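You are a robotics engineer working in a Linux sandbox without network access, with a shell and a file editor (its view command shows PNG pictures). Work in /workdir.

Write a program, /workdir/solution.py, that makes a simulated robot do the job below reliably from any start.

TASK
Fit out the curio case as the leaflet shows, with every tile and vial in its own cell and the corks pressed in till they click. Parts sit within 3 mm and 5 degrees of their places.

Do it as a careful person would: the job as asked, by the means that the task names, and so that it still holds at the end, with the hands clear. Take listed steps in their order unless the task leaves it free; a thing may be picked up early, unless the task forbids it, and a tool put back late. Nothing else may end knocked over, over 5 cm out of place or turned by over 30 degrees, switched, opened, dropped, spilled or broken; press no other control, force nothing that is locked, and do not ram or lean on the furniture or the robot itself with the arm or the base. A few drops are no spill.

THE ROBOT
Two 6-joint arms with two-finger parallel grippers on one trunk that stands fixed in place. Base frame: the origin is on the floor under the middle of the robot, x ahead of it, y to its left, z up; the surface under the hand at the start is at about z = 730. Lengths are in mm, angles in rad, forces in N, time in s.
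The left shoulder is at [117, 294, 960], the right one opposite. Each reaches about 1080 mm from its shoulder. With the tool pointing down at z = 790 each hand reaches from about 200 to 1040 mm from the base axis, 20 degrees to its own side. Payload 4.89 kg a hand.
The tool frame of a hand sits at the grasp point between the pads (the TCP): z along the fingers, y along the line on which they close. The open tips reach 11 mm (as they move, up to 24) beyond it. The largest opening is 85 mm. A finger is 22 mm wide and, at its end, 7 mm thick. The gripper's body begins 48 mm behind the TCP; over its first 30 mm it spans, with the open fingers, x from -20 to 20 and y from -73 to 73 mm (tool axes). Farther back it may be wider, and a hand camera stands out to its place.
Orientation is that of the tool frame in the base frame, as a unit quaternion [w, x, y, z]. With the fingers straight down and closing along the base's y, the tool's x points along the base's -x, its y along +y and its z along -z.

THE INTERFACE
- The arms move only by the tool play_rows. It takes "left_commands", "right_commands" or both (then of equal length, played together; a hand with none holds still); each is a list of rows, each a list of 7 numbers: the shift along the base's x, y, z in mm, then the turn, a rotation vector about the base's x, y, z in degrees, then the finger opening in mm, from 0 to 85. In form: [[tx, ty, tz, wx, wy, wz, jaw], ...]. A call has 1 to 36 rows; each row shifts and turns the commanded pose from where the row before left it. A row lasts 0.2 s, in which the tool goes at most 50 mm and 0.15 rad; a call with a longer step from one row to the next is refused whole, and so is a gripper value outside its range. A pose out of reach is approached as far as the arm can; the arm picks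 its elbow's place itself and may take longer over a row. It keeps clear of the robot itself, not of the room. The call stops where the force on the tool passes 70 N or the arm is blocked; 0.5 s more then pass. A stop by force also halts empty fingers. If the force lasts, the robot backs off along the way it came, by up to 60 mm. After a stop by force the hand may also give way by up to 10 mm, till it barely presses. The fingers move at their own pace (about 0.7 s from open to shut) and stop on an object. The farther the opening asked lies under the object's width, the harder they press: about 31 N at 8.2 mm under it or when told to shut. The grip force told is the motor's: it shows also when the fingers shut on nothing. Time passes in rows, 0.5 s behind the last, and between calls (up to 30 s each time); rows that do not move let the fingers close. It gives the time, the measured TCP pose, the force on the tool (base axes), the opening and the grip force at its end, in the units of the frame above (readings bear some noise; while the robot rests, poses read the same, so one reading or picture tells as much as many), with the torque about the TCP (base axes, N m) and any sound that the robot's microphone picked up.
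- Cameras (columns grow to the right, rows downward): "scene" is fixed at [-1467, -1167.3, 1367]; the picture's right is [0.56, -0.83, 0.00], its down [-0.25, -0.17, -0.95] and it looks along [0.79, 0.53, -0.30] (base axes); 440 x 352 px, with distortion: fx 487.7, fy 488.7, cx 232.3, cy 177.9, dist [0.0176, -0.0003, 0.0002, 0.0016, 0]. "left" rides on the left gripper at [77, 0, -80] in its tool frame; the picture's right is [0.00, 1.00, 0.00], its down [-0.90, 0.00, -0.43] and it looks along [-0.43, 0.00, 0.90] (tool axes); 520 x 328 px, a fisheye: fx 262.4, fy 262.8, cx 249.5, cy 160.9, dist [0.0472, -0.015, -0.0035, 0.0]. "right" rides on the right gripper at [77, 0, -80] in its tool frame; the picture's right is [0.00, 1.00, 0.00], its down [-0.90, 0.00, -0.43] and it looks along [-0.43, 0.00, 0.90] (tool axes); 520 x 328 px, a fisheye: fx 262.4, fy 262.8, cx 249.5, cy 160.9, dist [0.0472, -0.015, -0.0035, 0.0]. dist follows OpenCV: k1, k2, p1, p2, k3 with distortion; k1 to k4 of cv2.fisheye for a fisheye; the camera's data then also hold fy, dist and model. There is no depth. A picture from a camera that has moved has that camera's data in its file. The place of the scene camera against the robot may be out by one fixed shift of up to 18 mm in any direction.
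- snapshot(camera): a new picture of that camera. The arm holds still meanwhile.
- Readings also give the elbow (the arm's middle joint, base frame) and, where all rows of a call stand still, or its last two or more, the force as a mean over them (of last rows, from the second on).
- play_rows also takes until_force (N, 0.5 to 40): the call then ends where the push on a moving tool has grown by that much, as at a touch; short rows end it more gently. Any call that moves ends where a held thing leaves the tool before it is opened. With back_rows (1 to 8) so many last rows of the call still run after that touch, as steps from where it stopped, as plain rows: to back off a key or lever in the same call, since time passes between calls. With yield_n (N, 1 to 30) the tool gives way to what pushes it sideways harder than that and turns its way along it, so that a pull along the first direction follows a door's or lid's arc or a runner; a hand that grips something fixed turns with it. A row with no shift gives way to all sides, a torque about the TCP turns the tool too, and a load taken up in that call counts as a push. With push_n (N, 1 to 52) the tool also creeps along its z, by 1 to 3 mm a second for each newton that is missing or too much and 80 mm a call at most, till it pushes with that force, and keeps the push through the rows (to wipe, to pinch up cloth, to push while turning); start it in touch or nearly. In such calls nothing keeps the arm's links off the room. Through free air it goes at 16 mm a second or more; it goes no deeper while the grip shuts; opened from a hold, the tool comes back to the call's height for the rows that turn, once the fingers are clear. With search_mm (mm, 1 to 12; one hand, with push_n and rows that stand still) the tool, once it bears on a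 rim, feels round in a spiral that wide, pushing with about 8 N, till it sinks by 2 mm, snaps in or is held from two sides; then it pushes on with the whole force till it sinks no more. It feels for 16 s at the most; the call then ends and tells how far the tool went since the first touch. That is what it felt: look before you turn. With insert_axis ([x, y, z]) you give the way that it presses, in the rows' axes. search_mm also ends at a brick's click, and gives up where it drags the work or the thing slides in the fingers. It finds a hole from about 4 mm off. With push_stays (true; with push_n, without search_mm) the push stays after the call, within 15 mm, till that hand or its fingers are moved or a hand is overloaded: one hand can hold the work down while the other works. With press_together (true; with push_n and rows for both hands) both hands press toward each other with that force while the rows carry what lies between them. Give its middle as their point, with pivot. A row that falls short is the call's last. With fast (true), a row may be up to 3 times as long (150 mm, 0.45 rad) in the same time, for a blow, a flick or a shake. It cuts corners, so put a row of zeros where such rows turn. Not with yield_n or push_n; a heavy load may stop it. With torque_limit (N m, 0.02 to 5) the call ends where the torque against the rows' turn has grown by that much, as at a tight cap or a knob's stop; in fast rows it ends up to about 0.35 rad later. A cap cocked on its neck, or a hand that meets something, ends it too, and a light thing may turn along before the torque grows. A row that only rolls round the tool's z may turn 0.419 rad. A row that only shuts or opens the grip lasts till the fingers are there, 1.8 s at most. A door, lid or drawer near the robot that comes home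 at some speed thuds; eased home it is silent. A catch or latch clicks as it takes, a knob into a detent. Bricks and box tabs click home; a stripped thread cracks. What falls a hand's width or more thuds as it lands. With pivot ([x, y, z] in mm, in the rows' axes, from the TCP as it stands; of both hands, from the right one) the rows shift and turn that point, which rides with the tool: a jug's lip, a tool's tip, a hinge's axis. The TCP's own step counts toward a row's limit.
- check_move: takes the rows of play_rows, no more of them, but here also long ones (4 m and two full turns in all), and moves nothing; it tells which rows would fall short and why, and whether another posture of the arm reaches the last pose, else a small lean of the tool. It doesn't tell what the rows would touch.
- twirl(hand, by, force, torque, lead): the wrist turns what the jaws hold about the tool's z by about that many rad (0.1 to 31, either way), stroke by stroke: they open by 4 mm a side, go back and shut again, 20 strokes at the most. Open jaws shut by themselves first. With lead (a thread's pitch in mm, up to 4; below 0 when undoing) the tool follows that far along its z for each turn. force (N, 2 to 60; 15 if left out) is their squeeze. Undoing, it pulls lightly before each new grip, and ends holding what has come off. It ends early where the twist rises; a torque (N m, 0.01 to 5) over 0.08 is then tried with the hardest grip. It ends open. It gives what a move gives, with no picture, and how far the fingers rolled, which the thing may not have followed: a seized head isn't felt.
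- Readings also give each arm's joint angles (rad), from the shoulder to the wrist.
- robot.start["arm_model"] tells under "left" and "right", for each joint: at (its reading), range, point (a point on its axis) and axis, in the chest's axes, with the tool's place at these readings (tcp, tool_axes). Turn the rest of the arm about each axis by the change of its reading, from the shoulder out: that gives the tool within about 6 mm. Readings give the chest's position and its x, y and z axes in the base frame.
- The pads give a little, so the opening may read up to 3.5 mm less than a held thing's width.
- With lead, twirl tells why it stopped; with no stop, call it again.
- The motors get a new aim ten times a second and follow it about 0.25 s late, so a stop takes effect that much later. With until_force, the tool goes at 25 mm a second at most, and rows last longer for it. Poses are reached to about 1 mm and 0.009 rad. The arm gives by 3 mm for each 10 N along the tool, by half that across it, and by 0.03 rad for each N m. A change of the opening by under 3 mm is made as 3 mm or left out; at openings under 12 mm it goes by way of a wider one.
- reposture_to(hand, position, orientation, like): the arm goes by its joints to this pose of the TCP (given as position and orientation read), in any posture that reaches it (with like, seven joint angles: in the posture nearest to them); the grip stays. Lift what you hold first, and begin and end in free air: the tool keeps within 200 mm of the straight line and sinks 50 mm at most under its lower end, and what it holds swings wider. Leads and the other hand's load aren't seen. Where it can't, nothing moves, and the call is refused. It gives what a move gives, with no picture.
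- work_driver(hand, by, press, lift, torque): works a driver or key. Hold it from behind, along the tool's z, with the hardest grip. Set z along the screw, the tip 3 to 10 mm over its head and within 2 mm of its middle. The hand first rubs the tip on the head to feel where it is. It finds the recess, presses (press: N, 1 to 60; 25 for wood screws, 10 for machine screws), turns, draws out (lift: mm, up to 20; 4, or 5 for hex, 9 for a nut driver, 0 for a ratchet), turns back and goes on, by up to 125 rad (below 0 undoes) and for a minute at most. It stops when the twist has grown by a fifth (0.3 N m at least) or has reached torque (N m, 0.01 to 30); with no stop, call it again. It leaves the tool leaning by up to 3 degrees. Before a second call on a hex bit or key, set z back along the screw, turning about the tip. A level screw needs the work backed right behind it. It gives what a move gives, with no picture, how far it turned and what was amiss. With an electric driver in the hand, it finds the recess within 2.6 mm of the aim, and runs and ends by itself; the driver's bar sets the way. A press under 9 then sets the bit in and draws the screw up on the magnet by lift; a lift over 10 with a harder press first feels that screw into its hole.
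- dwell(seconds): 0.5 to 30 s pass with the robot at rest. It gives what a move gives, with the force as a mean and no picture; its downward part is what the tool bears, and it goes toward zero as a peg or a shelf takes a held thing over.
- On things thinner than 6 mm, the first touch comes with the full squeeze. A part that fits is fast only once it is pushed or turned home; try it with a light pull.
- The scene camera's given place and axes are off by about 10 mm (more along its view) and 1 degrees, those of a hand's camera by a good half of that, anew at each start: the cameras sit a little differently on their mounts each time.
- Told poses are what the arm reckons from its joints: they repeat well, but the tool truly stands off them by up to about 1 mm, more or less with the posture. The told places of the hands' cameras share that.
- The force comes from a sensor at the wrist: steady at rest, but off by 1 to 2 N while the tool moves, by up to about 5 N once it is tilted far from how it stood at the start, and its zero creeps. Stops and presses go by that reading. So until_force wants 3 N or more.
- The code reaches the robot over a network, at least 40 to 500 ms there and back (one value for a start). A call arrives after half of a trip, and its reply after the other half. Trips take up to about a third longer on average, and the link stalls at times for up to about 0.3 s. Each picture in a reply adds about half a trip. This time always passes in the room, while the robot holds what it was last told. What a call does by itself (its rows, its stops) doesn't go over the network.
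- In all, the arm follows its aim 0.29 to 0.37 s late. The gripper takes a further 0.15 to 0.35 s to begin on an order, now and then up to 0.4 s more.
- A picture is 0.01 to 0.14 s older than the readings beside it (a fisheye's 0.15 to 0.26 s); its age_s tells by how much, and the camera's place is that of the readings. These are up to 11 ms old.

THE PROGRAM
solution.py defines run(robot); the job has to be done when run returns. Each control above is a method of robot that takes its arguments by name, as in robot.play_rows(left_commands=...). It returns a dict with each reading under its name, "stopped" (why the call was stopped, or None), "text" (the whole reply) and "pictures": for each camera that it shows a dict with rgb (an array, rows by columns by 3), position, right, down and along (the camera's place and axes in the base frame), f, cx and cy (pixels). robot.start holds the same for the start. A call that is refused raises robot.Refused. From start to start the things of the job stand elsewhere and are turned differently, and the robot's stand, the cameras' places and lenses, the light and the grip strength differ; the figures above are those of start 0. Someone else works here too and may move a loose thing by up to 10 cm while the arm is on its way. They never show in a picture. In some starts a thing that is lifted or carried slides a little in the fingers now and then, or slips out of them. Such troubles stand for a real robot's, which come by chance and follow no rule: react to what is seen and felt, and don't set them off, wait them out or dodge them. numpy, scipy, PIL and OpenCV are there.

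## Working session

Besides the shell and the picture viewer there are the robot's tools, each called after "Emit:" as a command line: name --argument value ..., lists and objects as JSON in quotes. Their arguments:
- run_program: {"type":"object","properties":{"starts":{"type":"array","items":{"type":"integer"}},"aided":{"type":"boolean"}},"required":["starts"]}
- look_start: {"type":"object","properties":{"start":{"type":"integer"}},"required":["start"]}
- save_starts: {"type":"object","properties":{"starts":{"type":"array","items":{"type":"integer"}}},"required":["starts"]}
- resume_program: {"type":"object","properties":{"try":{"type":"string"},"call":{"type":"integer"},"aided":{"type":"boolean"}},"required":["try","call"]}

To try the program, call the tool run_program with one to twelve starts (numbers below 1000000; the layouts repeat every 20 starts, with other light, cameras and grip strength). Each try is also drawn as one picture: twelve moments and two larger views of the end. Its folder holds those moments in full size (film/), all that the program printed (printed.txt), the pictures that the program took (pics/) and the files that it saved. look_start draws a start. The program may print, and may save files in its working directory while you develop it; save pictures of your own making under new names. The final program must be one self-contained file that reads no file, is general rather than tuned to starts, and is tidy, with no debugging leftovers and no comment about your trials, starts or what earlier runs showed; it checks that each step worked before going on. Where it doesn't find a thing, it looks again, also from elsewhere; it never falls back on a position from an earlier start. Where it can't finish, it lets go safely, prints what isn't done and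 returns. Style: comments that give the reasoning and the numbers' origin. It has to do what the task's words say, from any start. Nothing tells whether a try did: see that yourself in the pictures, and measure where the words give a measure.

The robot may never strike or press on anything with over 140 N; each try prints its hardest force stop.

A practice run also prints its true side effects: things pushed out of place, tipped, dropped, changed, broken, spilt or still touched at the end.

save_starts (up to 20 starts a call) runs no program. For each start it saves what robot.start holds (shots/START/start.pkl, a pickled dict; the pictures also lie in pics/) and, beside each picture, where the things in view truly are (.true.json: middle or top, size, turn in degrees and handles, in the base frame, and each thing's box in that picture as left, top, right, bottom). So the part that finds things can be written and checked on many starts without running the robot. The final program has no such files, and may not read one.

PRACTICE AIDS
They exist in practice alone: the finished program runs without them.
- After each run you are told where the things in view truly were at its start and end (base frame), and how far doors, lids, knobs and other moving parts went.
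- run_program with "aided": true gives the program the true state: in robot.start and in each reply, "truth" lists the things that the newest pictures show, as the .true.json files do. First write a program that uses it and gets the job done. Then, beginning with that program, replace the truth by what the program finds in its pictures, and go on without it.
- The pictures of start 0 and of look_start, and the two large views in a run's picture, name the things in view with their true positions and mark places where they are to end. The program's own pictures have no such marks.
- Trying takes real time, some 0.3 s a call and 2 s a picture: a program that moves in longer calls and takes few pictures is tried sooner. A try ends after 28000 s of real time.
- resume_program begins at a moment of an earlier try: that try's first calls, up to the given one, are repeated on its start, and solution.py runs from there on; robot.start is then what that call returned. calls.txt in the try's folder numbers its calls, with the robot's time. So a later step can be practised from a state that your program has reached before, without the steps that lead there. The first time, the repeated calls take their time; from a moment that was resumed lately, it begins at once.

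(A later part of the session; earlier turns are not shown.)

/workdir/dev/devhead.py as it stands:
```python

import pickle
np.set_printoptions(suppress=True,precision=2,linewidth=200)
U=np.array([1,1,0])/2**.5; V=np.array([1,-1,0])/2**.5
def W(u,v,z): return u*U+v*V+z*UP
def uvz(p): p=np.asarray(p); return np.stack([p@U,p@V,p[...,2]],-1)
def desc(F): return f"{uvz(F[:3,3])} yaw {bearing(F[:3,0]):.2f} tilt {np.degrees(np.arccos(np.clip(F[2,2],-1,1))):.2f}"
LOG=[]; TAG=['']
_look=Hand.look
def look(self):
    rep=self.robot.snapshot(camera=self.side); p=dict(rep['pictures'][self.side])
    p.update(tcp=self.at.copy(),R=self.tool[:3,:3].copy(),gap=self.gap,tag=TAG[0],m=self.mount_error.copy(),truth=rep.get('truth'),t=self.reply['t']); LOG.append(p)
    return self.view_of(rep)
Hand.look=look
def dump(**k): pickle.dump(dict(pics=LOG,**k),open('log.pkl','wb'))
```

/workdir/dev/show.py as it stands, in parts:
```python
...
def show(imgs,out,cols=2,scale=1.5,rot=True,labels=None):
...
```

```bash
cd /workdir; ls; ls src dev runs; cat dev/mk.sh; cat src/a_head.py
```

```text
__pycache__
dev
montage.py
pics
runs
shots
solution.py
src
start0
truths.txt
dev:
base.py
cal0.py
cam.py
devhead.py
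dims.py
lib.py
m5.npy
m5b.npy
mk.sh
orth.py
q5.npy
show.py
x1.py

runs:
002_start1
004_start0
005_start0
006_start5
007_start5
008_start5
009_start1
009_start2

src:
a_head.py
b_view.py
c_hand.py
d_case.py
#!/bin/bash
# build solution.py from the sources (+ an optional experiment that overrides run)
cat /workdir/src/[a-z]_*.py > /workdir/solution.py
if [ -n "$1" ]; then cat /workdir/dev/devhead.py "$@" >> /workdir/solution.py; fi
python3 -m py_compile /workdir/solution.py
"""Fit out the curio case as its leaflet shows."""
import cv2
import numpy as np
from scipy.ndimage import gaussian_filter1d
from scipy.optimize import least_squares, linear_sum_assignment
from scipy.spatial.transform import Rotation

# ----------------------------------------------------------------------------------------------
# The kit, in mm, as measured on calibrated close pictures. The case's frame lies in the middle of
# its rim, x along its length, z up.
# ----------------------------------------------------------------------------------------------
PITCH = 50.0                       # from cell to cell: 46 of room and 4 of divider
CASE_OUT = (106.0, 81.0)           # half sizes of the rim, outside ...
CASE_IN = (98.0, 73.0)             # ... and inside
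FLOOR_Z, MAT_Z = -20.0, -24.0      # the case's floor and the mat it stands on
SOCKET_Z = -6.0                    # top of the white blocks that take the vials
SOCKET_HALF, RING_R, HOLE_R = 21.8, 17.7, 12.4
CELLS = [(x, y) for y in (PITCH, 0.0, -PITCH) for x in PITCH * np.array([1.5, 0.5, -0.5, -1.5])]
LONG_HALF, SHORT_HALF = 101.0, 76.0
DIVIDER_T, DIVIDER_H = 4.0, 20.0
TILE_HALF, TILE_H = 22.0, 14.0
VIAL_R, VIAL_H = 12.0, 52.0
PIGMENT_R, PIGMENT_H, LABEL_FOOT = 10.8, 36.0, 17.0
CORK_R, CORK_H = 8.8, 16.0
TABLE_Z = 730.0                    # the task's rough figure; only where the first search starts
UP = np.array([0.0, 0.0, 1.0])


class Trouble(Exception):
    """A step has not worked out."""


# ----------------------------------------------------------------------------------------------
# Poses are 4 x 4 matrices; angles are in degrees.
# ----------------------------------------------------------------------------------------------
def pose(position=(0, 0, 0), rotation=None):
    out = np.eye(4)
    out[:3, 3] = position
    if rotation is not None:
        out[:3, :3] = rotation
    return out


def turn(*rotvec):
    return Rotation.from_rotvec(rotvec, degrees=True).as_matrix()


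def rotvec_of(rotation):
    return Rotation.from_matrix(rotation).as_rotvec(degrees=True)


def flat_pose(x, y, z, yaw):
    return pose((x, y, z), turn(0, 0, yaw))


def nudge(six):
    """The pose of three shifts and a rotation vector."""
    return pose(six[:3], turn(*six[3:]))


def moved(frame, shift):
    """The frame shifted along the base's axes."""
    return pose(frame[:3, 3] + shift, frame[:3, :3])


def carry(frame, points):
    return np.asarray(points, float) @ frame[:3, :3].T + frame[:3, 3]


def bearing(vector):
    return np.degrees(np.arctan2(vector[1], vector[0]))


def wrap(angle, period=360.0):
    return (angle + period / 2) % period - period / 2


def heading(yaw):
    return turn(0, 0, yaw)[:, 0]


def tool_axes(yaw, lean=0.0):
    """Fingers down, the camera looking toward yaw; lean swings the fingers that way too."""
    return turn(0, 0, yaw) @ turn(0, -lean, 0) @ np.diag([-1.0, 1.0, -1.0])


def tip_length(gap):
    """How far the fingertips reach beyond the TCP: they swing on 57 mm links, 24 shut, 11 open."""
    return np.sqrt(57.15 ** 2 - (gap / 2 - 5) ** 2) - 32.6


def box_corners(xs, ys, zs):
    return np.array([(x, y, z) for x in xs for y in ys for z in zs], float)
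```

```bash
cd /workdir; cat src/b_view.py
```

```text
# ----------------------------------------------------------------------------------------------
# Pictures
# ----------------------------------------------------------------------------------------------
class View:
    """A hand camera's fisheye picture with the pose that it was taken from."""

    def __init__(self, picture, tool, gap, mount_error):
        self.rgb = np.asarray(picture["rgb"], np.float32)
        self.focal = np.array([picture["f"], picture.get("fy", picture["f"])])
        self.centre = np.array([picture["cx"], picture["cy"]])
        self.dist = np.asarray(picture.get("dist", np.zeros(4)))[:4]
        u, _, vt = np.linalg.svd(np.stack([picture[k] for k in ("right", "down", "along")], 1))
        self.told = pose(picture["position"], u @ vt)
        self.tool, self.gap = tool, gap
        self.correct(mount_error)

    def correct(self, mount_error):
        self.camera = self.told @ mount_error
        self.eye = self.camera[:3, 3]
        self.clear = self.clear_pixels()

    def stretch(self, angle):
        return 1 + sum(k * angle ** (2 * i + 2) for i, k in enumerate(self.dist))

    def project(self, points, camera=None):
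        camera = self.camera if camera is None else camera
        local = (points - camera[:3, 3]) @ camera[:3, :3]
        off_axis = np.maximum(np.hypot(local[..., 0], local[..., 1]), 1e-9)
        # Beyond 1.3 rad, outside the picture, the lens polynomial would fold back.
        angle = np.arctan2(off_axis, local[..., 2])
        scale = angle * self.stretch(np.minimum(angle, 1.3)) / off_axis
        return local[..., :2] * scale[..., None] * self.focal + self.centre

    def rays(self, pixels):
        """Unit rays in the camera's own axes."""
        flat = (np.asarray(pixels, float) - self.centre) / self.focal
        radius = np.maximum(np.linalg.norm(flat, axis=-1), 1e-9)
        angle = radius
        for _ in range(6):
            angle = radius / self.stretch(angle)
        return np.concatenate([flat * (np.sin(angle) / radius)[..., None],
                               np.cos(angle)[..., None]], -1)

    def clear_pixels(self):
        """Where the picture shows the room: not the gripper, not the lens's black corners."""
        height, width = self.rgb.shape[:2]
        mask = np.zeros((height, width), np.uint8)
        cv2.circle(mask, tuple(int(c) for c in self.centre), int(1.08 * self.focal[0]), 1, -1)
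        inner, tip = self.gap / 2, tip_length(self.gap)
        finger = np.vstack([box_corners((-12, 12), (inner - 0.5, inner + 8), (tip + 1,)),
                            box_corners((-12, 12), (inner - 0.5, inner + 15), (tip - 10, tip - 42))])
        links = np.vstack([box_corners((-15, 15), (inner - 0.5, inner + 22), (tip - 40,)),
                           box_corners((-20, 20), (inner, inner + 33), (tip - 50,)),
                           box_corners((-20, 20), (min(inner, 10), 64), (-60,))])
        body = box_corners((-38, 38), (-45, 45), (-62, -70))
        for part in (finger, finger * (1, -1, 1), links, links * (1, -1, 1), body):
            # The middles of all edges go in too, since the lens bends straight lines.
            outline = self.project(carry(self.tool, (part[:, None] + part[None]).reshape(-1, 3) / 2))
            cv2.fillConvexPoly(mask, cv2.convexHull(np.round(outline).astype(np.int32)), 0)
        mask[:2], mask[-2:], mask[:, :2], mask[:, -2:] = 0, 0, 0, 0
        return mask

    def sample(self, pixels):
        """Colours at a two-dimensional array of pixels, and which of them are clear."""
        pixels = np.ascontiguousarray(pixels, np.float32)
        return (cv2.remap(self.rgb, pixels, None, cv2.INTER_CUBIC),
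                cv2.remap(self.clear, pixels, None, cv2.INTER_NEAREST) > 0)

    def colours(self, points):
        """The colours of those points that can be seen."""
        colours, clear = self.sample(self.project(points)[None])
        return colours[clear]


class TopView:
    """A picture redrawn true to scale on a frame's x-y plane: columns along x, rows along y."""

    def __init__(self, view, frame, half_x, half_y, step=1.0):
        self.frame, self.step = frame, step
        self.x, self.y = np.meshgrid(np.arange(-half_x, half_x + step / 2, step),
                                     np.arange(-half_y, half_y + step / 2, step))
        self.points = carry(frame, np.stack([self.x, self.y, 0 * self.x], -1))
        self.rgb, self.clear = view.sample(view.project(self.points))

    def mean(self, image, shape, size):
        """At each place, the image's mean over shape(x, y), which reaches size mm from there."""
        ticks = np.arange(-np.ceil(size / self.step), np.ceil(size / self.step) + 1) * self.step
        kernel = shape(*np.meshgrid(ticks, ticks)).astype(np.float32)
        return cv2.filter2D(image.astype(np.float32), -1, kernel / kernel.sum())

    def ring_mean(self, image, inner, outer):
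        return self.mean(image, lambda x, y: (np.hypot(x, y) >= inner) & (np.hypot(x, y) <= outer),
                         outer)

    def peaks(self, score, least, apart, most):
        """Row and column of the score's highest peaks."""
        score, found = score.copy(), []
        while len(found) < most and score.max() > least:
            at = np.unravel_index(score.argmax(), score.shape)
            found.append(at)
            score[np.hypot(self.x - self.x[at], self.y - self.y[at]) < apart] = -np.inf
        return found


def brightness(rgb):
    return rgb.mean(-1)


def tint(rgb):
    """A colour without its brightness, so that shade and exposure drop out."""
    return (rgb + 4) / (brightness(rgb)[..., None] + 4) - 1


def distance(a, b):
    return np.linalg.norm(a - b, axis=-1)


# ----------------------------------------------------------------------------------------------
# Outlines, and fitting them to the edges in pictures. An outline is an array (n, 2, 3): points on
# a thing's edges, each with the edge's direction, running anticlockwise round the face it bounds.
# ----------------------------------------------------------------------------------------------
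def line(start, end, spacing=2.5):
    start, end = np.array(start, float), np.array(end, float)
    length = distance(start, end)
    count = max(2, int(length / spacing))
    points = start + (np.arange(count)[:, None] + 0.5) / count * (end - start)
    return np.stack([points, np.tile((end - start) / length, (count, 1))], 1)


def rectangle(half_x, half_y, centre=(0, 0, 0), spacing=2.5, corner=2.0):
    """Its four sides, short of the corners, which blur rounds off."""
    x, y, a, b = half_x, half_y, half_x - corner, half_y - corner
    sides = [((x, -b), (x, b)), ((a, y), (-a, y)), ((-x, b), (-x, -b)), ((-a, -y), (a, -y))]
    return np.vstack([line(np.r_[p, 0] + centre, np.r_[q, 0] + centre, spacing) for p, q in sides])


def circle(radius, centre=(0, 0, 0), count=40):
    angle = np.arange(count) * 2 * np.pi / count
    cos, sin = np.cos(angle), np.sin(angle)
    return np.stack([radius * np.stack([cos, sin, 0 * cos], 1) + centre,
                     np.stack([-sin, cos, 0 * cos], 1)], 1)


def place(frame, outline):
    return np.stack([carry(frame, outline[:, 0]), outline[:, 1] @ frame[:3, :3].T], 1)


class Edges:
    """The edges that a picture shows within reach (mm) of an outline.

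    Colours are read across the outline, from inside to outside, and the steepest step is the edge.
    If inside(colours) tells how much a colour is like the thing's own, only its fall counts.
    """

    def __init__(self, view, outline, reach, inside=None, least=3.0):
        points, along = outline[:, 0], outline[:, 1]
        sight = points - view.eye
        self.depth = np.linalg.norm(sight, axis=1)
        across = np.cross(sight, along)
        across /= np.linalg.norm(across, axis=1, keepdims=True)
        # Steps of a quarter pixel; two more pixels on each side feed the smoothing.
        step = np.median(self.depth) / view.focal[0] / 4
        count = int(reach / step) + 8
        offsets = np.arange(-count, count + 1) * step
        colours, clear = view.sample(view.project(points[:, None] + offsets[:, None] * across[:, None]))
        if inside is None:
            slope = np.linalg.norm(gaussian_filter1d(colours, 2.0, axis=1, order=1), axis=2)
        else:
            slope = -gaussian_filter1d(inside(colours), 2.0, axis=1, order=1)
        # Only true peaks count, and of two alike the nearer one.
        peak = (slope >= np.roll(slope, 1, 1)) & (slope > np.roll(slope, -1, 1))
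        merit = slope * peak * (np.abs(offsets) <= reach) * (1 - 0.4 * (offsets / reach) ** 2)
        rows, best = np.arange(len(points)), np.clip(merit.argmax(1), 1, 2 * count - 1)
        before, top, after = (slope[rows, best + k] for k in (-1, 0, 1))
        shift = 0.5 * (before - after) / np.minimum(before - 2 * top + after, -1e-6)
        self.view, self.outline, self.seen = view, outline, clear.all(1)
        self.found = self.seen & (merit[rows, best] * 4 > least)
        edge = points + (offsets[best] + np.clip(shift, -1, 1) * step)[:, None] * across
        local = (edge - view.eye) @ view.camera[:3, :3]
        self.rays = local / np.linalg.norm(local, axis=1, keepdims=True)

    def misses(self, outline, camera=None):
        """By how many mm the rays to the found edges pass the outline as it now lies."""
        camera = self.view.camera if camera is None else camera
        outline = outline[self.found]
        across = np.cross(outline[:, 0] - camera[:3, 3], outline[:, 1])
        across /= np.linalg.norm(across, axis=1, keepdims=True)
        return ((self.rays[self.found] @ camera[:3, :3].T) * across).sum(1) * self.depth[self.found]


def fit_outline(views, frame, outlines, freedom, reaches, shift=None):
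    """Move a frame till its outlines lie on the pictures' edges.

    outlines(view, frame) lists (outline in the frame, inside or None). freedom holds the spread
    expected of each of the six shifts and turns, 0 for none; shift(frame, six) applies them.
    Gives the frame and the share of the visible outline that lies on an edge.
    """
    shift = shift or (lambda base, six: base @ nudge(six))
    freedom = np.array(freedom, float)
    free, start, six, share = freedom > 0, frame, np.zeros(6), 0.0
    for reach in reaches:
        sets = [(outline, Edges(view, place(frame, outline), reach, inside))
                for view in views for outline, inside in outlines(view, frame) if len(outline)]
        seen = sum(edges.seen.sum() for _, edges in sets)
        if sum(edges.found.sum() for _, edges in sets) < 12:
            return frame, 0.0

        def misses(values):
            six[free] = values
            now = shift(start, six)
            return np.concatenate([edges.misses(place(now, outline)) for outline, edges in sets]
                                  + [0.3 * values / freedom[free]])

        fit = least_squares(misses, six[free], loss="cauchy", f_scale=max(0.25, reach / 8))
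        share = (np.abs(misses(fit.x)[:-free.sum()]) < 0.6).sum() / max(seen, 25)
        frame = shift(start, six)
    return frame, share
```

```bash
cd /workdir; cat src/c_hand.py
```

```text
# ----------------------------------------------------------------------------------------------
# The arm
# ----------------------------------------------------------------------------------------------
class Hand:
    """One arm with its gripper, force sensor and camera."""

    def __init__(self, robot, side):
        self.robot, self.side = robot, side
        self.read(robot.start)
        self.aim = self.tool.copy()           # the commanded pose, as well as it is known
        self.jaw = min(85.0, self.gap)
        self.mount_error = np.eye(4)
        self.first_view = self.view_of(robot.start)
        self.mount = np.linalg.inv(self.tool) @ self.first_view.told
        model = robot.start["arm_model"][side]
        chest = pose(robot.start["chest position"], np.array(robot.start["chest axes"]).T)
        self.joint_points = carry(chest, model["point"])
        self.joint_axes = np.array(model["axis"]) @ chest[:3, :3].T
        self.joint_zero, self.joint_range = np.array(model["at"]), np.array(model["range"])
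        self.model_tool = chest @ pose(model["tcp"], np.array(model["tool_axes"]).T)

    def read(self, reply):
        w, x, y, z = reply[self.side + "_orientation"]
        self.tool = pose(reply[self.side + "_position"], Rotation.from_quat([x, y, z, w]).as_matrix())
        self.at = self.tool[:3, 3]
        self.gap = reply[self.side + "_finger_gap"]
        self.joints = np.array(reply[self.side + "_joint angles"])
        self.force = np.array(reply.get(self.side + "_mean force", reply[self.side + "_ft_force"]))
        self.moment = np.array(reply[self.side + "_moment"])
        self.reply = reply

    def view_of(self, reply):
        return View(reply["pictures"][self.side], self.tool, self.gap, self.mount_error)

    def look(self):
        return self.view_of(self.robot.snapshot(camera=self.side))

    # -- reach ---------------------------------------------------------------------------------
    def forward(self, joints):
        """The tool's pose at these joint angles, and how each joint would move it."""
        link, axes, points = np.eye(4), [], []
        for point, axis, angle in zip(self.joint_points, self.joint_axes, joints - self.joint_zero):
            axes.append(link[:3, :3] @ axis)
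            points.append(carry(link, point))
            rotation = cv2.Rodrigues(axis * angle)[0]
            link = link @ pose(point - rotation @ point, rotation)
        tool = link @ self.model_tool
        return tool, np.hstack([np.cross(axes, tool[:3, 3] - np.array(points)),
                                200 * np.array(axes)]).T

    def posture(self, target):
        """The joint angles for a pose, or None if it can't be reached with room to spare."""
        # Start as the arm stood at first, swung round to the target and with the wrist unwound.
        joints = self.joint_zero.copy()
        swing = np.radians(wrap(bearing(target[:3, 3] - self.joint_points[0])
                                - bearing(self.model_tool[:3, 3] - self.joint_points[0])))
        joints[0] += swing * self.joint_axes[0, 2]
        yaw = np.radians(bearing(target[:3, 1]) - bearing(self.model_tool[:3, 1]))
        joints[6] = wrap(joints[6] + (yaw - swing) * self.joint_axes[6, 2], 2 * np.pi)
        for _ in range(25):
            tool, slopes = self.forward(joints)
            error = np.r_[target[:3, 3] - tool[:3, 3],
                          200 * cv2.Rodrigues(target[:3, :3] @ tool[:3, :3].T)[0].ravel()]
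            if np.abs(error).max() < 0.5:
                low, high = self.joint_range.T
                room = np.minimum(joints - low, high - joints)[high > low]
                # An elbow nearly straight leaves no reach for corrections.
                return joints if room.min() > 0.12 and joints[3] > 0.35 else None
            step = slopes.T @ np.linalg.solve(slopes @ slopes.T + 100 * np.eye(6), error)
            joints += step * min(1.0, 0.4 / np.abs(step).max())
        return None

    def reaches(self, *targets):
        return all(self.posture(target) is not None for target in targets)

    # -- moves ---------------------------------------------------------------------------------
    def play(self, steps, **options):
        """Play steps (shift and turn) with the jaw as it is set; gives why they stopped, or None."""
        for first in range(0, len(steps), 36):
            part = np.array(steps[first:first + 36], float)
            rows = [[*map(float, step), float(self.jaw)] for step in part]
            self.read(self.robot.play_rows(**{self.side + "_commands": rows}, **options))
            if self.reply["stopped"] or "push_n" in options:
                self.aim = self.tool.copy()
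                return self.reply["stopped"]
            for step in part:
                self.aim = pose(self.aim[:3, 3] + step[:3], turn(*step[3:]) @ self.aim[:3, :3])
        return None

    def steps_to(self, target, start=None, speed=30.0):
        """Straight steps of at most speed mm and 7 degrees (a row allows 50 and 8.6)."""
        start = self.aim if start is None else start
        whole = np.r_[target[:3, 3] - start[:3, 3], rotvec_of(target[:3, :3] @ start[:3, :3].T)]
        count = int(np.ceil(max(np.linalg.norm(whole[:3]) / speed, np.linalg.norm(whole[3:]) / 7, 1)))
        return [whole / count] * count

    def go(self, *targets, speed=30.0):
        """Through free air along these poses, then at rest long enough for a sharp picture."""
        steps, start = [], self.aim
        for target in targets:
            steps += self.steps_to(target, start, speed)
            start = target
        stopped = self.play(steps + [np.zeros(6)] * 2)
        error = self.error(targets[-1])
        if stopped or np.abs(error[:3]).max() > 5 or np.abs(error[3:]).max() > 3:
            self.aim = self.tool.copy()
            raise Trouble(f"the arm did not get to its goal ({stopped or 'it fell short'})")
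        # Readings scatter round the commanded pose, so they slowly put its bookkeeping right.
        self.aim = pose(self.aim[:3, 3] - 0.3 * error[:3], turn(*(-0.3 * error[3:])) @ self.aim[:3, :3])

    def error(self, target):
        return np.r_[target[:3, 3] - self.at, rotvec_of(target[:3, :3] @ self.tool[:3, :3].T)]

    def swing_to(self, target):
        """Go to a pose, turning the way round that keeps the wrist within its range."""
        goal = self.posture(target)
        if goal is None:
            raise Trouble("a pose is out of reach")
        if abs(goal[6] - self.joints[6]) < 2.0:
            return self.go(target)
        halfway = self.forward((goal + self.joints) / 2)[0]
        self.go(pose((self.at + target[:3, 3]) / 2, halfway[:3, :3]), target)

    def travel(self, target, clear_z):
        """Up to the height clear_z if below it, over to the target, and down to it."""
        if self.at[2] < clear_z - 2:
            self.go(moved(self.aim, (clear_z - self.aim[2, 3]) * UP))
        self.swing_to(moved(target, max(0.0, clear_z - target[2, 3]) * UP))
        if target[2, 3] < clear_z:
            self.go(target)

    def set_jaw(self, opening):
        # The fingers start up to 0.75 s late and need 0.7 s for their whole way.
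        self.jaw = float(np.clip(opening, 0, 85))
        self.play([np.zeros(6)] * 7)

    def looking_at(self, point, range_, yaw, lean):
        """The tool's pose that has the point in the middle of the picture, range_ mm away."""
        axes = tool_axes(yaw, lean)
        return pose(point - axes @ (self.mount[:3, 3] + range_ * self.mount[:3, 2]), axes)
```

```bash
cd /workdir; cat src/d_case.py; cat dev/devhead.py dev/x1.py dev/lib.py dev/show.py
```

```text
# ----------------------------------------------------------------------------------------------
# The case, which also serves to calibrate the hand camera
# ----------------------------------------------------------------------------------------------
def find_rings(view, frame, half, step):
    """Sockets on a plane: a coloured ring round a darker hole, on white. Gives (score, place)s."""
    top = TopView(view, frame, half, half, step)
    white = top.ring_mean(top.rgb, RING_R + 1.5, SOCKET_HALF)
    ring = top.ring_mean(top.rgb, HOLE_R + 1, RING_R - 1)
    hole = top.ring_mean(top.rgb, 0, HOLE_R - 1.5)
    # The same colour all the way round tells a ring from a patchwork of other things.
    spread = top.ring_mean((tint(top.rgb) ** 2).sum(-1), HOLE_R + 1, RING_R - 1) \
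        - (top.ring_mean(tint(top.rgb), HOLE_R + 1, RING_R - 1) ** 2).sum(-1)
    colourful = np.minimum(distance(tint(ring), tint(white)), distance(tint(ring), tint(hole)))
    darker = 1 - brightness(hole) / np.maximum(white.min(-1), 10)
    score = np.clip(colourful - np.sqrt(np.abs(spread)), 0, 0.6) * np.clip(darker, 0, 1)
    score *= top.ring_mean(top.clear, 0, RING_R) > 0.97
    return [(score[at], top.points[at]) for at in top.peaks(score, 0.04, 30, 3)]


def case_outline(sockets):
    rim = np.vstack([rectangle(*CASE_OUT, spacing=4), rectangle(*CASE_IN, spacing=4)])
    # Leave out the rim's inner edge where the slots break it, halfway between the cells.
    x, y = rim[:, 0, 0], rim[:, 0, 1]
    lengthwise = np.abs(rim[:, 1, 0]) > 0.5
    parts = [rim[np.abs(wrap(np.where(lengthwise, x, y + PITCH / 2), PITCH)) > 5]]
    for cell in sockets:
        centre = (*cell, SOCKET_Z)
        parts += [circle(RING_R, centre), circle(HOLE_R, centre),
                  rectangle(SOCKET_HALF, SOCKET_HALF, centre, spacing=4)]
    return np.vstack(parts)


def match_case(view, rings):
    """The case's pose and the sockets' cells that best explain three rings and the rim."""
    span = rings[1] - rings[0]
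    best = (0.0, None, None)
    for first in CELLS[:6]:                       # the other six are the case turned by 180 degrees
        for second in CELLS:
            if first == second or abs(distance(np.array(first), second) - np.linalg.norm(span)) > 12:
                continue
            frame = flat_pose(0, 0, 0, bearing(span) - bearing(np.subtract(second, first)))
            frame[:3, 3] = (rings[0] + rings[1]) / 2 - carry(frame, (*np.add(first, second) / 2, SOCKET_Z))
            third = carry(np.linalg.inv(frame), rings[2])[:2]
            cell = min(CELLS, key=lambda c: distance(third, c))
            if distance(third, cell) > 15 or cell in (first, second):
                continue
            sockets = [first, second, cell]
            frame, share = fit_outline([view], frame, lambda *_: [(case_outline(sockets), None)],
                                       (8, 8, 20, 1, 1, 5), (5, 3, 2))
            best = max(best, (share, frame, sockets), key=lambda found: found[0])
    return best


def calibrate(views, case, sockets):
    """Solve for the camera's error on its mount and the case's pose, from views all round it."""
    def unpack(values):
        return nudge(values[:6]), case @ nudge(np.r_[values[6:9], 0, 0, values[9]])

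    def solve(misses, values, scale):
        # The task puts the mount within about 6 mm and 0.6 degrees; that is a weak prior.
        return least_squares(lambda v: np.r_[misses(v), 0.2 * v[:6] / (6, 6, 6, 0.6, 0.6, 0.6)],
                             values, loss="cauchy", f_scale=scale).x

    # First from the rings' middles, which are found even when the camera is 15 mm out.
    centres = np.array([(*cell, SOCKET_Z) for cell in sockets])
    sightings = [(view, centre, view.project(found[0][1]))
                 for view in views for centre in centres
                 for found in [find_rings(view, case @ pose(centre), 42, 0.7)]
                 if found and distance(found[0][1], carry(case, centre)) < 22]
    if len(sightings) < 2 * len(views):
        raise Trouble("the case is not where it seemed to be")

    def ring_misses(values):
        mount_error, frame = unpack(values)
        return np.concatenate([view.project(carry(frame, centre), view.told @ mount_error) - pixel
                               for view, centre, pixel in sightings])

    values = solve(ring_misses, np.zeros(10), 1.5)
    outline = case_outline(sockets)
    for reach in (2.5, 1.5):
        for view in views:
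            view.correct(unpack(values)[0])
        sets = [Edges(view, place(unpack(values)[1], outline), reach, least=8) for view in views]

        def edge_misses(values):
            mount_error, frame = unpack(values)
            placed = place(frame, outline)
            return np.concatenate([edges.misses(placed, edges.view.told @ mount_error) for edges in sets])

        values = solve(edge_misses, values, 0.3)
    if np.median(np.abs(edge_misses(values))) > 0.4:
        raise Trouble("the pictures of the case do not agree")
    for view in views:
        view.correct(unpack(values)[0])
    return unpack(values)


def spot_rings(view):
    """The likeliest sockets in a picture from afar, at whatever height they fit best."""
    best = []
    for z in TABLE_Z + 30 + np.array([0, -30, 30, -70, 70]):
        below = view.eye + view.camera[:3, 2] * (z - view.eye[2]) / min(view.camera[2, 2], -0.5)
        rings = find_rings(view, flat_pose(*below[:2], z, 0), 480, 2.0)
        best = max(best, rings, key=lambda found: sum(score for score, _ in found))
    return best


def outward(hand, point):
    """The bearing from the arm's foot to a point."""
    return bearing(point - hand.joint_points[0])


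def look_from_afar(hand, point, height):
    """Look at a point from as steeply above as the arm can, keeping the hand at that height."""
    for lean in (-15, 0, 15, 30):
        target = hand.looking_at(point, 380, outward(hand, point), lean)
        target[2, 3] = max(target[2, 3], height)
        if hand.reaches(target):
            hand.travel(target, target[2, 3])
            return hand.look()
    return None


def find_case(hands):
    """Gives the hand that is to do the job, the case's rough pose and the sockets' cells."""
    hints = sorted((ring for hand in hands for ring in spot_rings(hand.first_view)),
                   key=lambda ring: -ring[0])
    places = [point for _, point in hints[:3]]
    # If the first pictures give no lead, the whole half circle before the robot is scanned.
    places += [750 * heading(yaw) + (TABLE_Z + 30) * UP for yaw in (0, -30, 30, -60, 60, -90, 90)]
    height = min(hand.at[2] for hand in hands)
    for point in places:
        for _ in range(3):
            hand, other = sorted(hands, key=lambda h: distance(h.joint_points[0], point))
            park(other)
            view = look_from_afar(hand, point, height)
            rings = np.array([centre for _, centre in spot_rings(view)] if view else [])
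            if len(rings) == 3:
                share, case, sockets = match_case(view, rings)
                if share > 0.6:
                    hand, other = sorted(hands, key=lambda h: distance(h.joint_points[0], case[:3, 3]))
                    park(other)
                    return hand, flat_pose(*case[:3, 3], bearing(case[:3, 0])), sockets
            if not len(rings):
                break
            point = rings[0]
    raise Trouble("the case was not found")


def park(hand):
    """High up before its own shoulder, the idle hand is out of the other's way."""
    spot = hand.joint_points[0] + (380, 0, 0)
    spot[2] = max(hand.at[2], TABLE_Z + 350)
    if distance(hand.at, spot) > 60:
        hand.travel(pose(spot, tool_axes(0)), spot[2])


def measure_case(hand, case, sockets):
    """Calibrate on near and far views, from both ends and one side, upright and leaning."""
    facing = bearing(case[:3, 1])
    facing += 180 * (abs(wrap(facing - outward(hand, case[:3, 3]))) > 90)
    views = []
    for yaw, lean, range_ in ((90, -25, 250), (90, 0, 165), (0, 15, 230), (0, -25, 240),
                              (0, -8, 165), (-90, 0, 165), (-90, -25, 250)):
        for yaw in facing + yaw * np.array([1.0, 0.7, 0.4]):
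            target = hand.looking_at(case[:3, 3], range_, yaw, lean)
            if hand.reaches(target):
                hand.travel(target, case[2, 3] + 100)
                views.append(hand.look())
                break
    if len(views) < 4:
        raise Trouble("the case is too far away to be seen from all sides")
    hand.mount_error, case = calibrate(views, case, sockets)
    return case, views



import pickle
np.set_printoptions(suppress=True,precision=2,linewidth=200)
U=np.array([1,1,0])/2**.5; V=np.array([1,-1,0])/2**.5
def W(u,v,z): return u*U+v*V+z*UP
def uvz(p): p=np.asarray(p); return np.stack([p@U,p@V,p[...,2]],-1)
def desc(F): return f"{uvz(F[:3,3])} yaw {bearing(F[:3,0]):.2f} tilt {np.degrees(np.arccos(np.clip(F[2,2],-1,1))):.2f}"
LOG=[]; TAG=['']
_look=Hand.look
def look(self):
    rep=self.robot.snapshot(camera=self.side); p=dict(rep['pictures'][self.side])
    p.update(tcp=self.at.copy(),R=self.tool[:3,:3].copy(),gap=self.gap,tag=TAG[0],m=self.mount_error.copy(),truth=rep.get('truth'),t=self.reply['t']); LOG.append(p)
    return self.view_of(rep)
Hand.look=look
def dump(**k): pickle.dump(dict(pics=LOG,**k),open('log.pkl','wb'))
def run(robot):
    hands=[Hand(robot,s) for s in ('left','right')]
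    case=sockets=None
    try:
        TAG[0]='find'
        hand,case,sockets=find_case(hands); print(desc(case),sockets,len(LOG))
        TAG[0]='calib'
        case,views=measure_case(hand,case,sockets); print(desc(case),hand.mount_error[:3,3],rotvec_of(hand.mount_error[:3,:3]),len(views))
        cz=case[2,3]
        def shot(tag,p,r,yaw,lean):
            TAG[0]=tag; hand.travel(hand.looking_at(p,r,yaw,lean),cz+100); hand.look()
        shot('leaf',W(285,1056,cz),380,-45,20)
        shot('leaf2',W(160,1040,cz),270,-45,25)
        shot('wideR',W(60,790,cz),330,-45,-10)
        shot('div',W(23,870,cz-10),210,-45,5)
        shot('div2',W(23,870,cz-10),190,45,0)
        shot('vial',W(50,690,cz),190,-45,0)
        shot('cork',W(285,683,cz-8),170,-45,0)
        shot('wideL',W(520,790,cz),330,-45,0)
        shot('tile',W(465,790,cz-10),190,-45,0)
        for lean in (-30,-35,-40,-45,-50):
            T=pose(W(625.8,874.7,cz+90),tool_axes(48-180,lean)); j=hand.posture(T); print(lean,j, hand.posture(moved(T,-65*UP)))
            if j is not None: break
        TAG[0]='far'; hand.travel(T,cz+130); hand.look(); print(hand.joints)
    finally: dump(case=case,sockets=sockets)
import glob, pickle, sys, time
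exec(''.join(open(f).read() for f in sorted(glob.glob('/workdir/src/[a-z]_*.py'))))
from show import show
np.set_printoptions(suppress=True,precision=2,linewidth=200)
U=np.array([1,1,0])/2**.5; V=np.array([1,-1,0])/2**.5
def W(u,v,z): return u*U+v*V+z*UP
def uvz(p): p=np.asarray(p); return np.stack([p@U,p@V,p[...,2]],-1)
def mkview(p,m=np.eye(4)): return View(p,pose(p['tcp'],p['R']),p['gap'],m)
def desc(F): return f"{uvz(F[:3,3])} yaw {bearing(F[:3,0]):.2f} tilt {np.degrees(np.arccos(np.clip(F[2,2],-1,1))):.2f}"
def overlay(view,outlines,scale=2):
    im=cv2.resize(np.clip(view.rgb,0,255).astype(np.uint8),None,fx=scale,fy=scale,interpolation=cv2.INTER_CUBIC)
    for o in outlines:
        for p in view.project(o[:,0]):
            x,y=np.round((p+.5)*scale-.5).astype(int)
            if 0<=x<im.shape[1] and 0<=y<im.shape[0]: cv2.circle(im,(x,y),1,(255,0,255),-1) if scale>2 else im.__setitem__((y,x),(255,0,255))
    return im
import pickle, sys, numpy as np, cv2
from PIL import Image
def show(imgs,out,cols=2,scale=1.5,rot=True,labels=None):
    t=[]
    for i,im in enumerate(imgs):
        im=np.asarray(im)
        if im.dtype!=np.uint8: im=np.clip(im,0,255).astype(np.uint8)
        if im.ndim==2: im=np.dstack([im]*3)
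        if rot: im=im[::-1,::-1]
        im=cv2.resize(np.ascontiguousarray(im),None,fx=scale,fy=scale,interpolation=cv2.INTER_CUBIC)
        cv2.putText(im,str(labels[i] if labels else i),(5,22),0,.7,(255,0,255),2)
        t.append(im)
    H=max(x.shape[0] for x in t); Wd=max(x.shape[1] for x in t)
    t=[np.pad(x,((0,H-x.shape[0]),(0,Wd-x.shape[1]),(0,0))) for x in t]
    while len(t)%cols: t.append(np.zeros_like(t[0]))
    Image.fromarray(np.vstack([np.hstack(t[i:i+cols]) for i in range(0,len(t),cols)])).save(out)
if __name__=='__main__':
    pics=pickle.load(open(sys.argv[1],'rb'))
    idx=[int(x) for x in sys.argv[2].split(',')]
    show([pics[i]['rgb'] for i in idx],'/workdir/pics/v.png',cols=int(sys.argv[3]),scale=float(sys.argv[4]),labels=idx)
```

```bash
cd /workdir/dev; cat ../runs/009_start1/printed.txt | head -30; python3 -c "
from lib import *
d=pickle.load(open('../runs/009_start1/log.pkl','rb'))
P=d['pics']; print([(i,p['tag']) for i,p in enumerate(P)])
show([p['rgb'] for p in P[8:]],'../pics/v.png',cols=3,scale=1.2,labels=[p['tag'] for p in P[8:]])
"; nproc
```

```text
[284.01 812.04 772.65] yaw -135.15 tilt 0.00 [(np.float64(-75.0), 50.0), (np.float64(75.0), 0.0), (np.float64(-25.0), 50.0)] 1
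[285.81 804.78 764.37] yaw -135.23 tilt 0.00 [ 7.01 -5.14  6.93] [ 0.28 -0.05  0.04] 7
-30 None None
-35 None None
-40 None None
-45 [-0.02  1.36  0.    0.41  2.35  1.01  2.46] [-0.02  1.46  0.    0.38  2.42  1.01  2.46]
[-0.02  1.36  0.    0.41  2.36  1.01  2.46]
[(0, 'find'), (1, 'calib'), (2, 'calib'), (3, 'calib'), (4, 'calib'), (5, 'calib'), (6, 'calib'), (7, 'calib'), (8, 'leaf'), (9, 'leaf2'), (10, 'wideR'), (11, 'div'), (12, 'div2'), (13, 'vial'), (14, 'cork'), (15, 'wideL'), (16, 'tile'), (17, 'far')]
2
```

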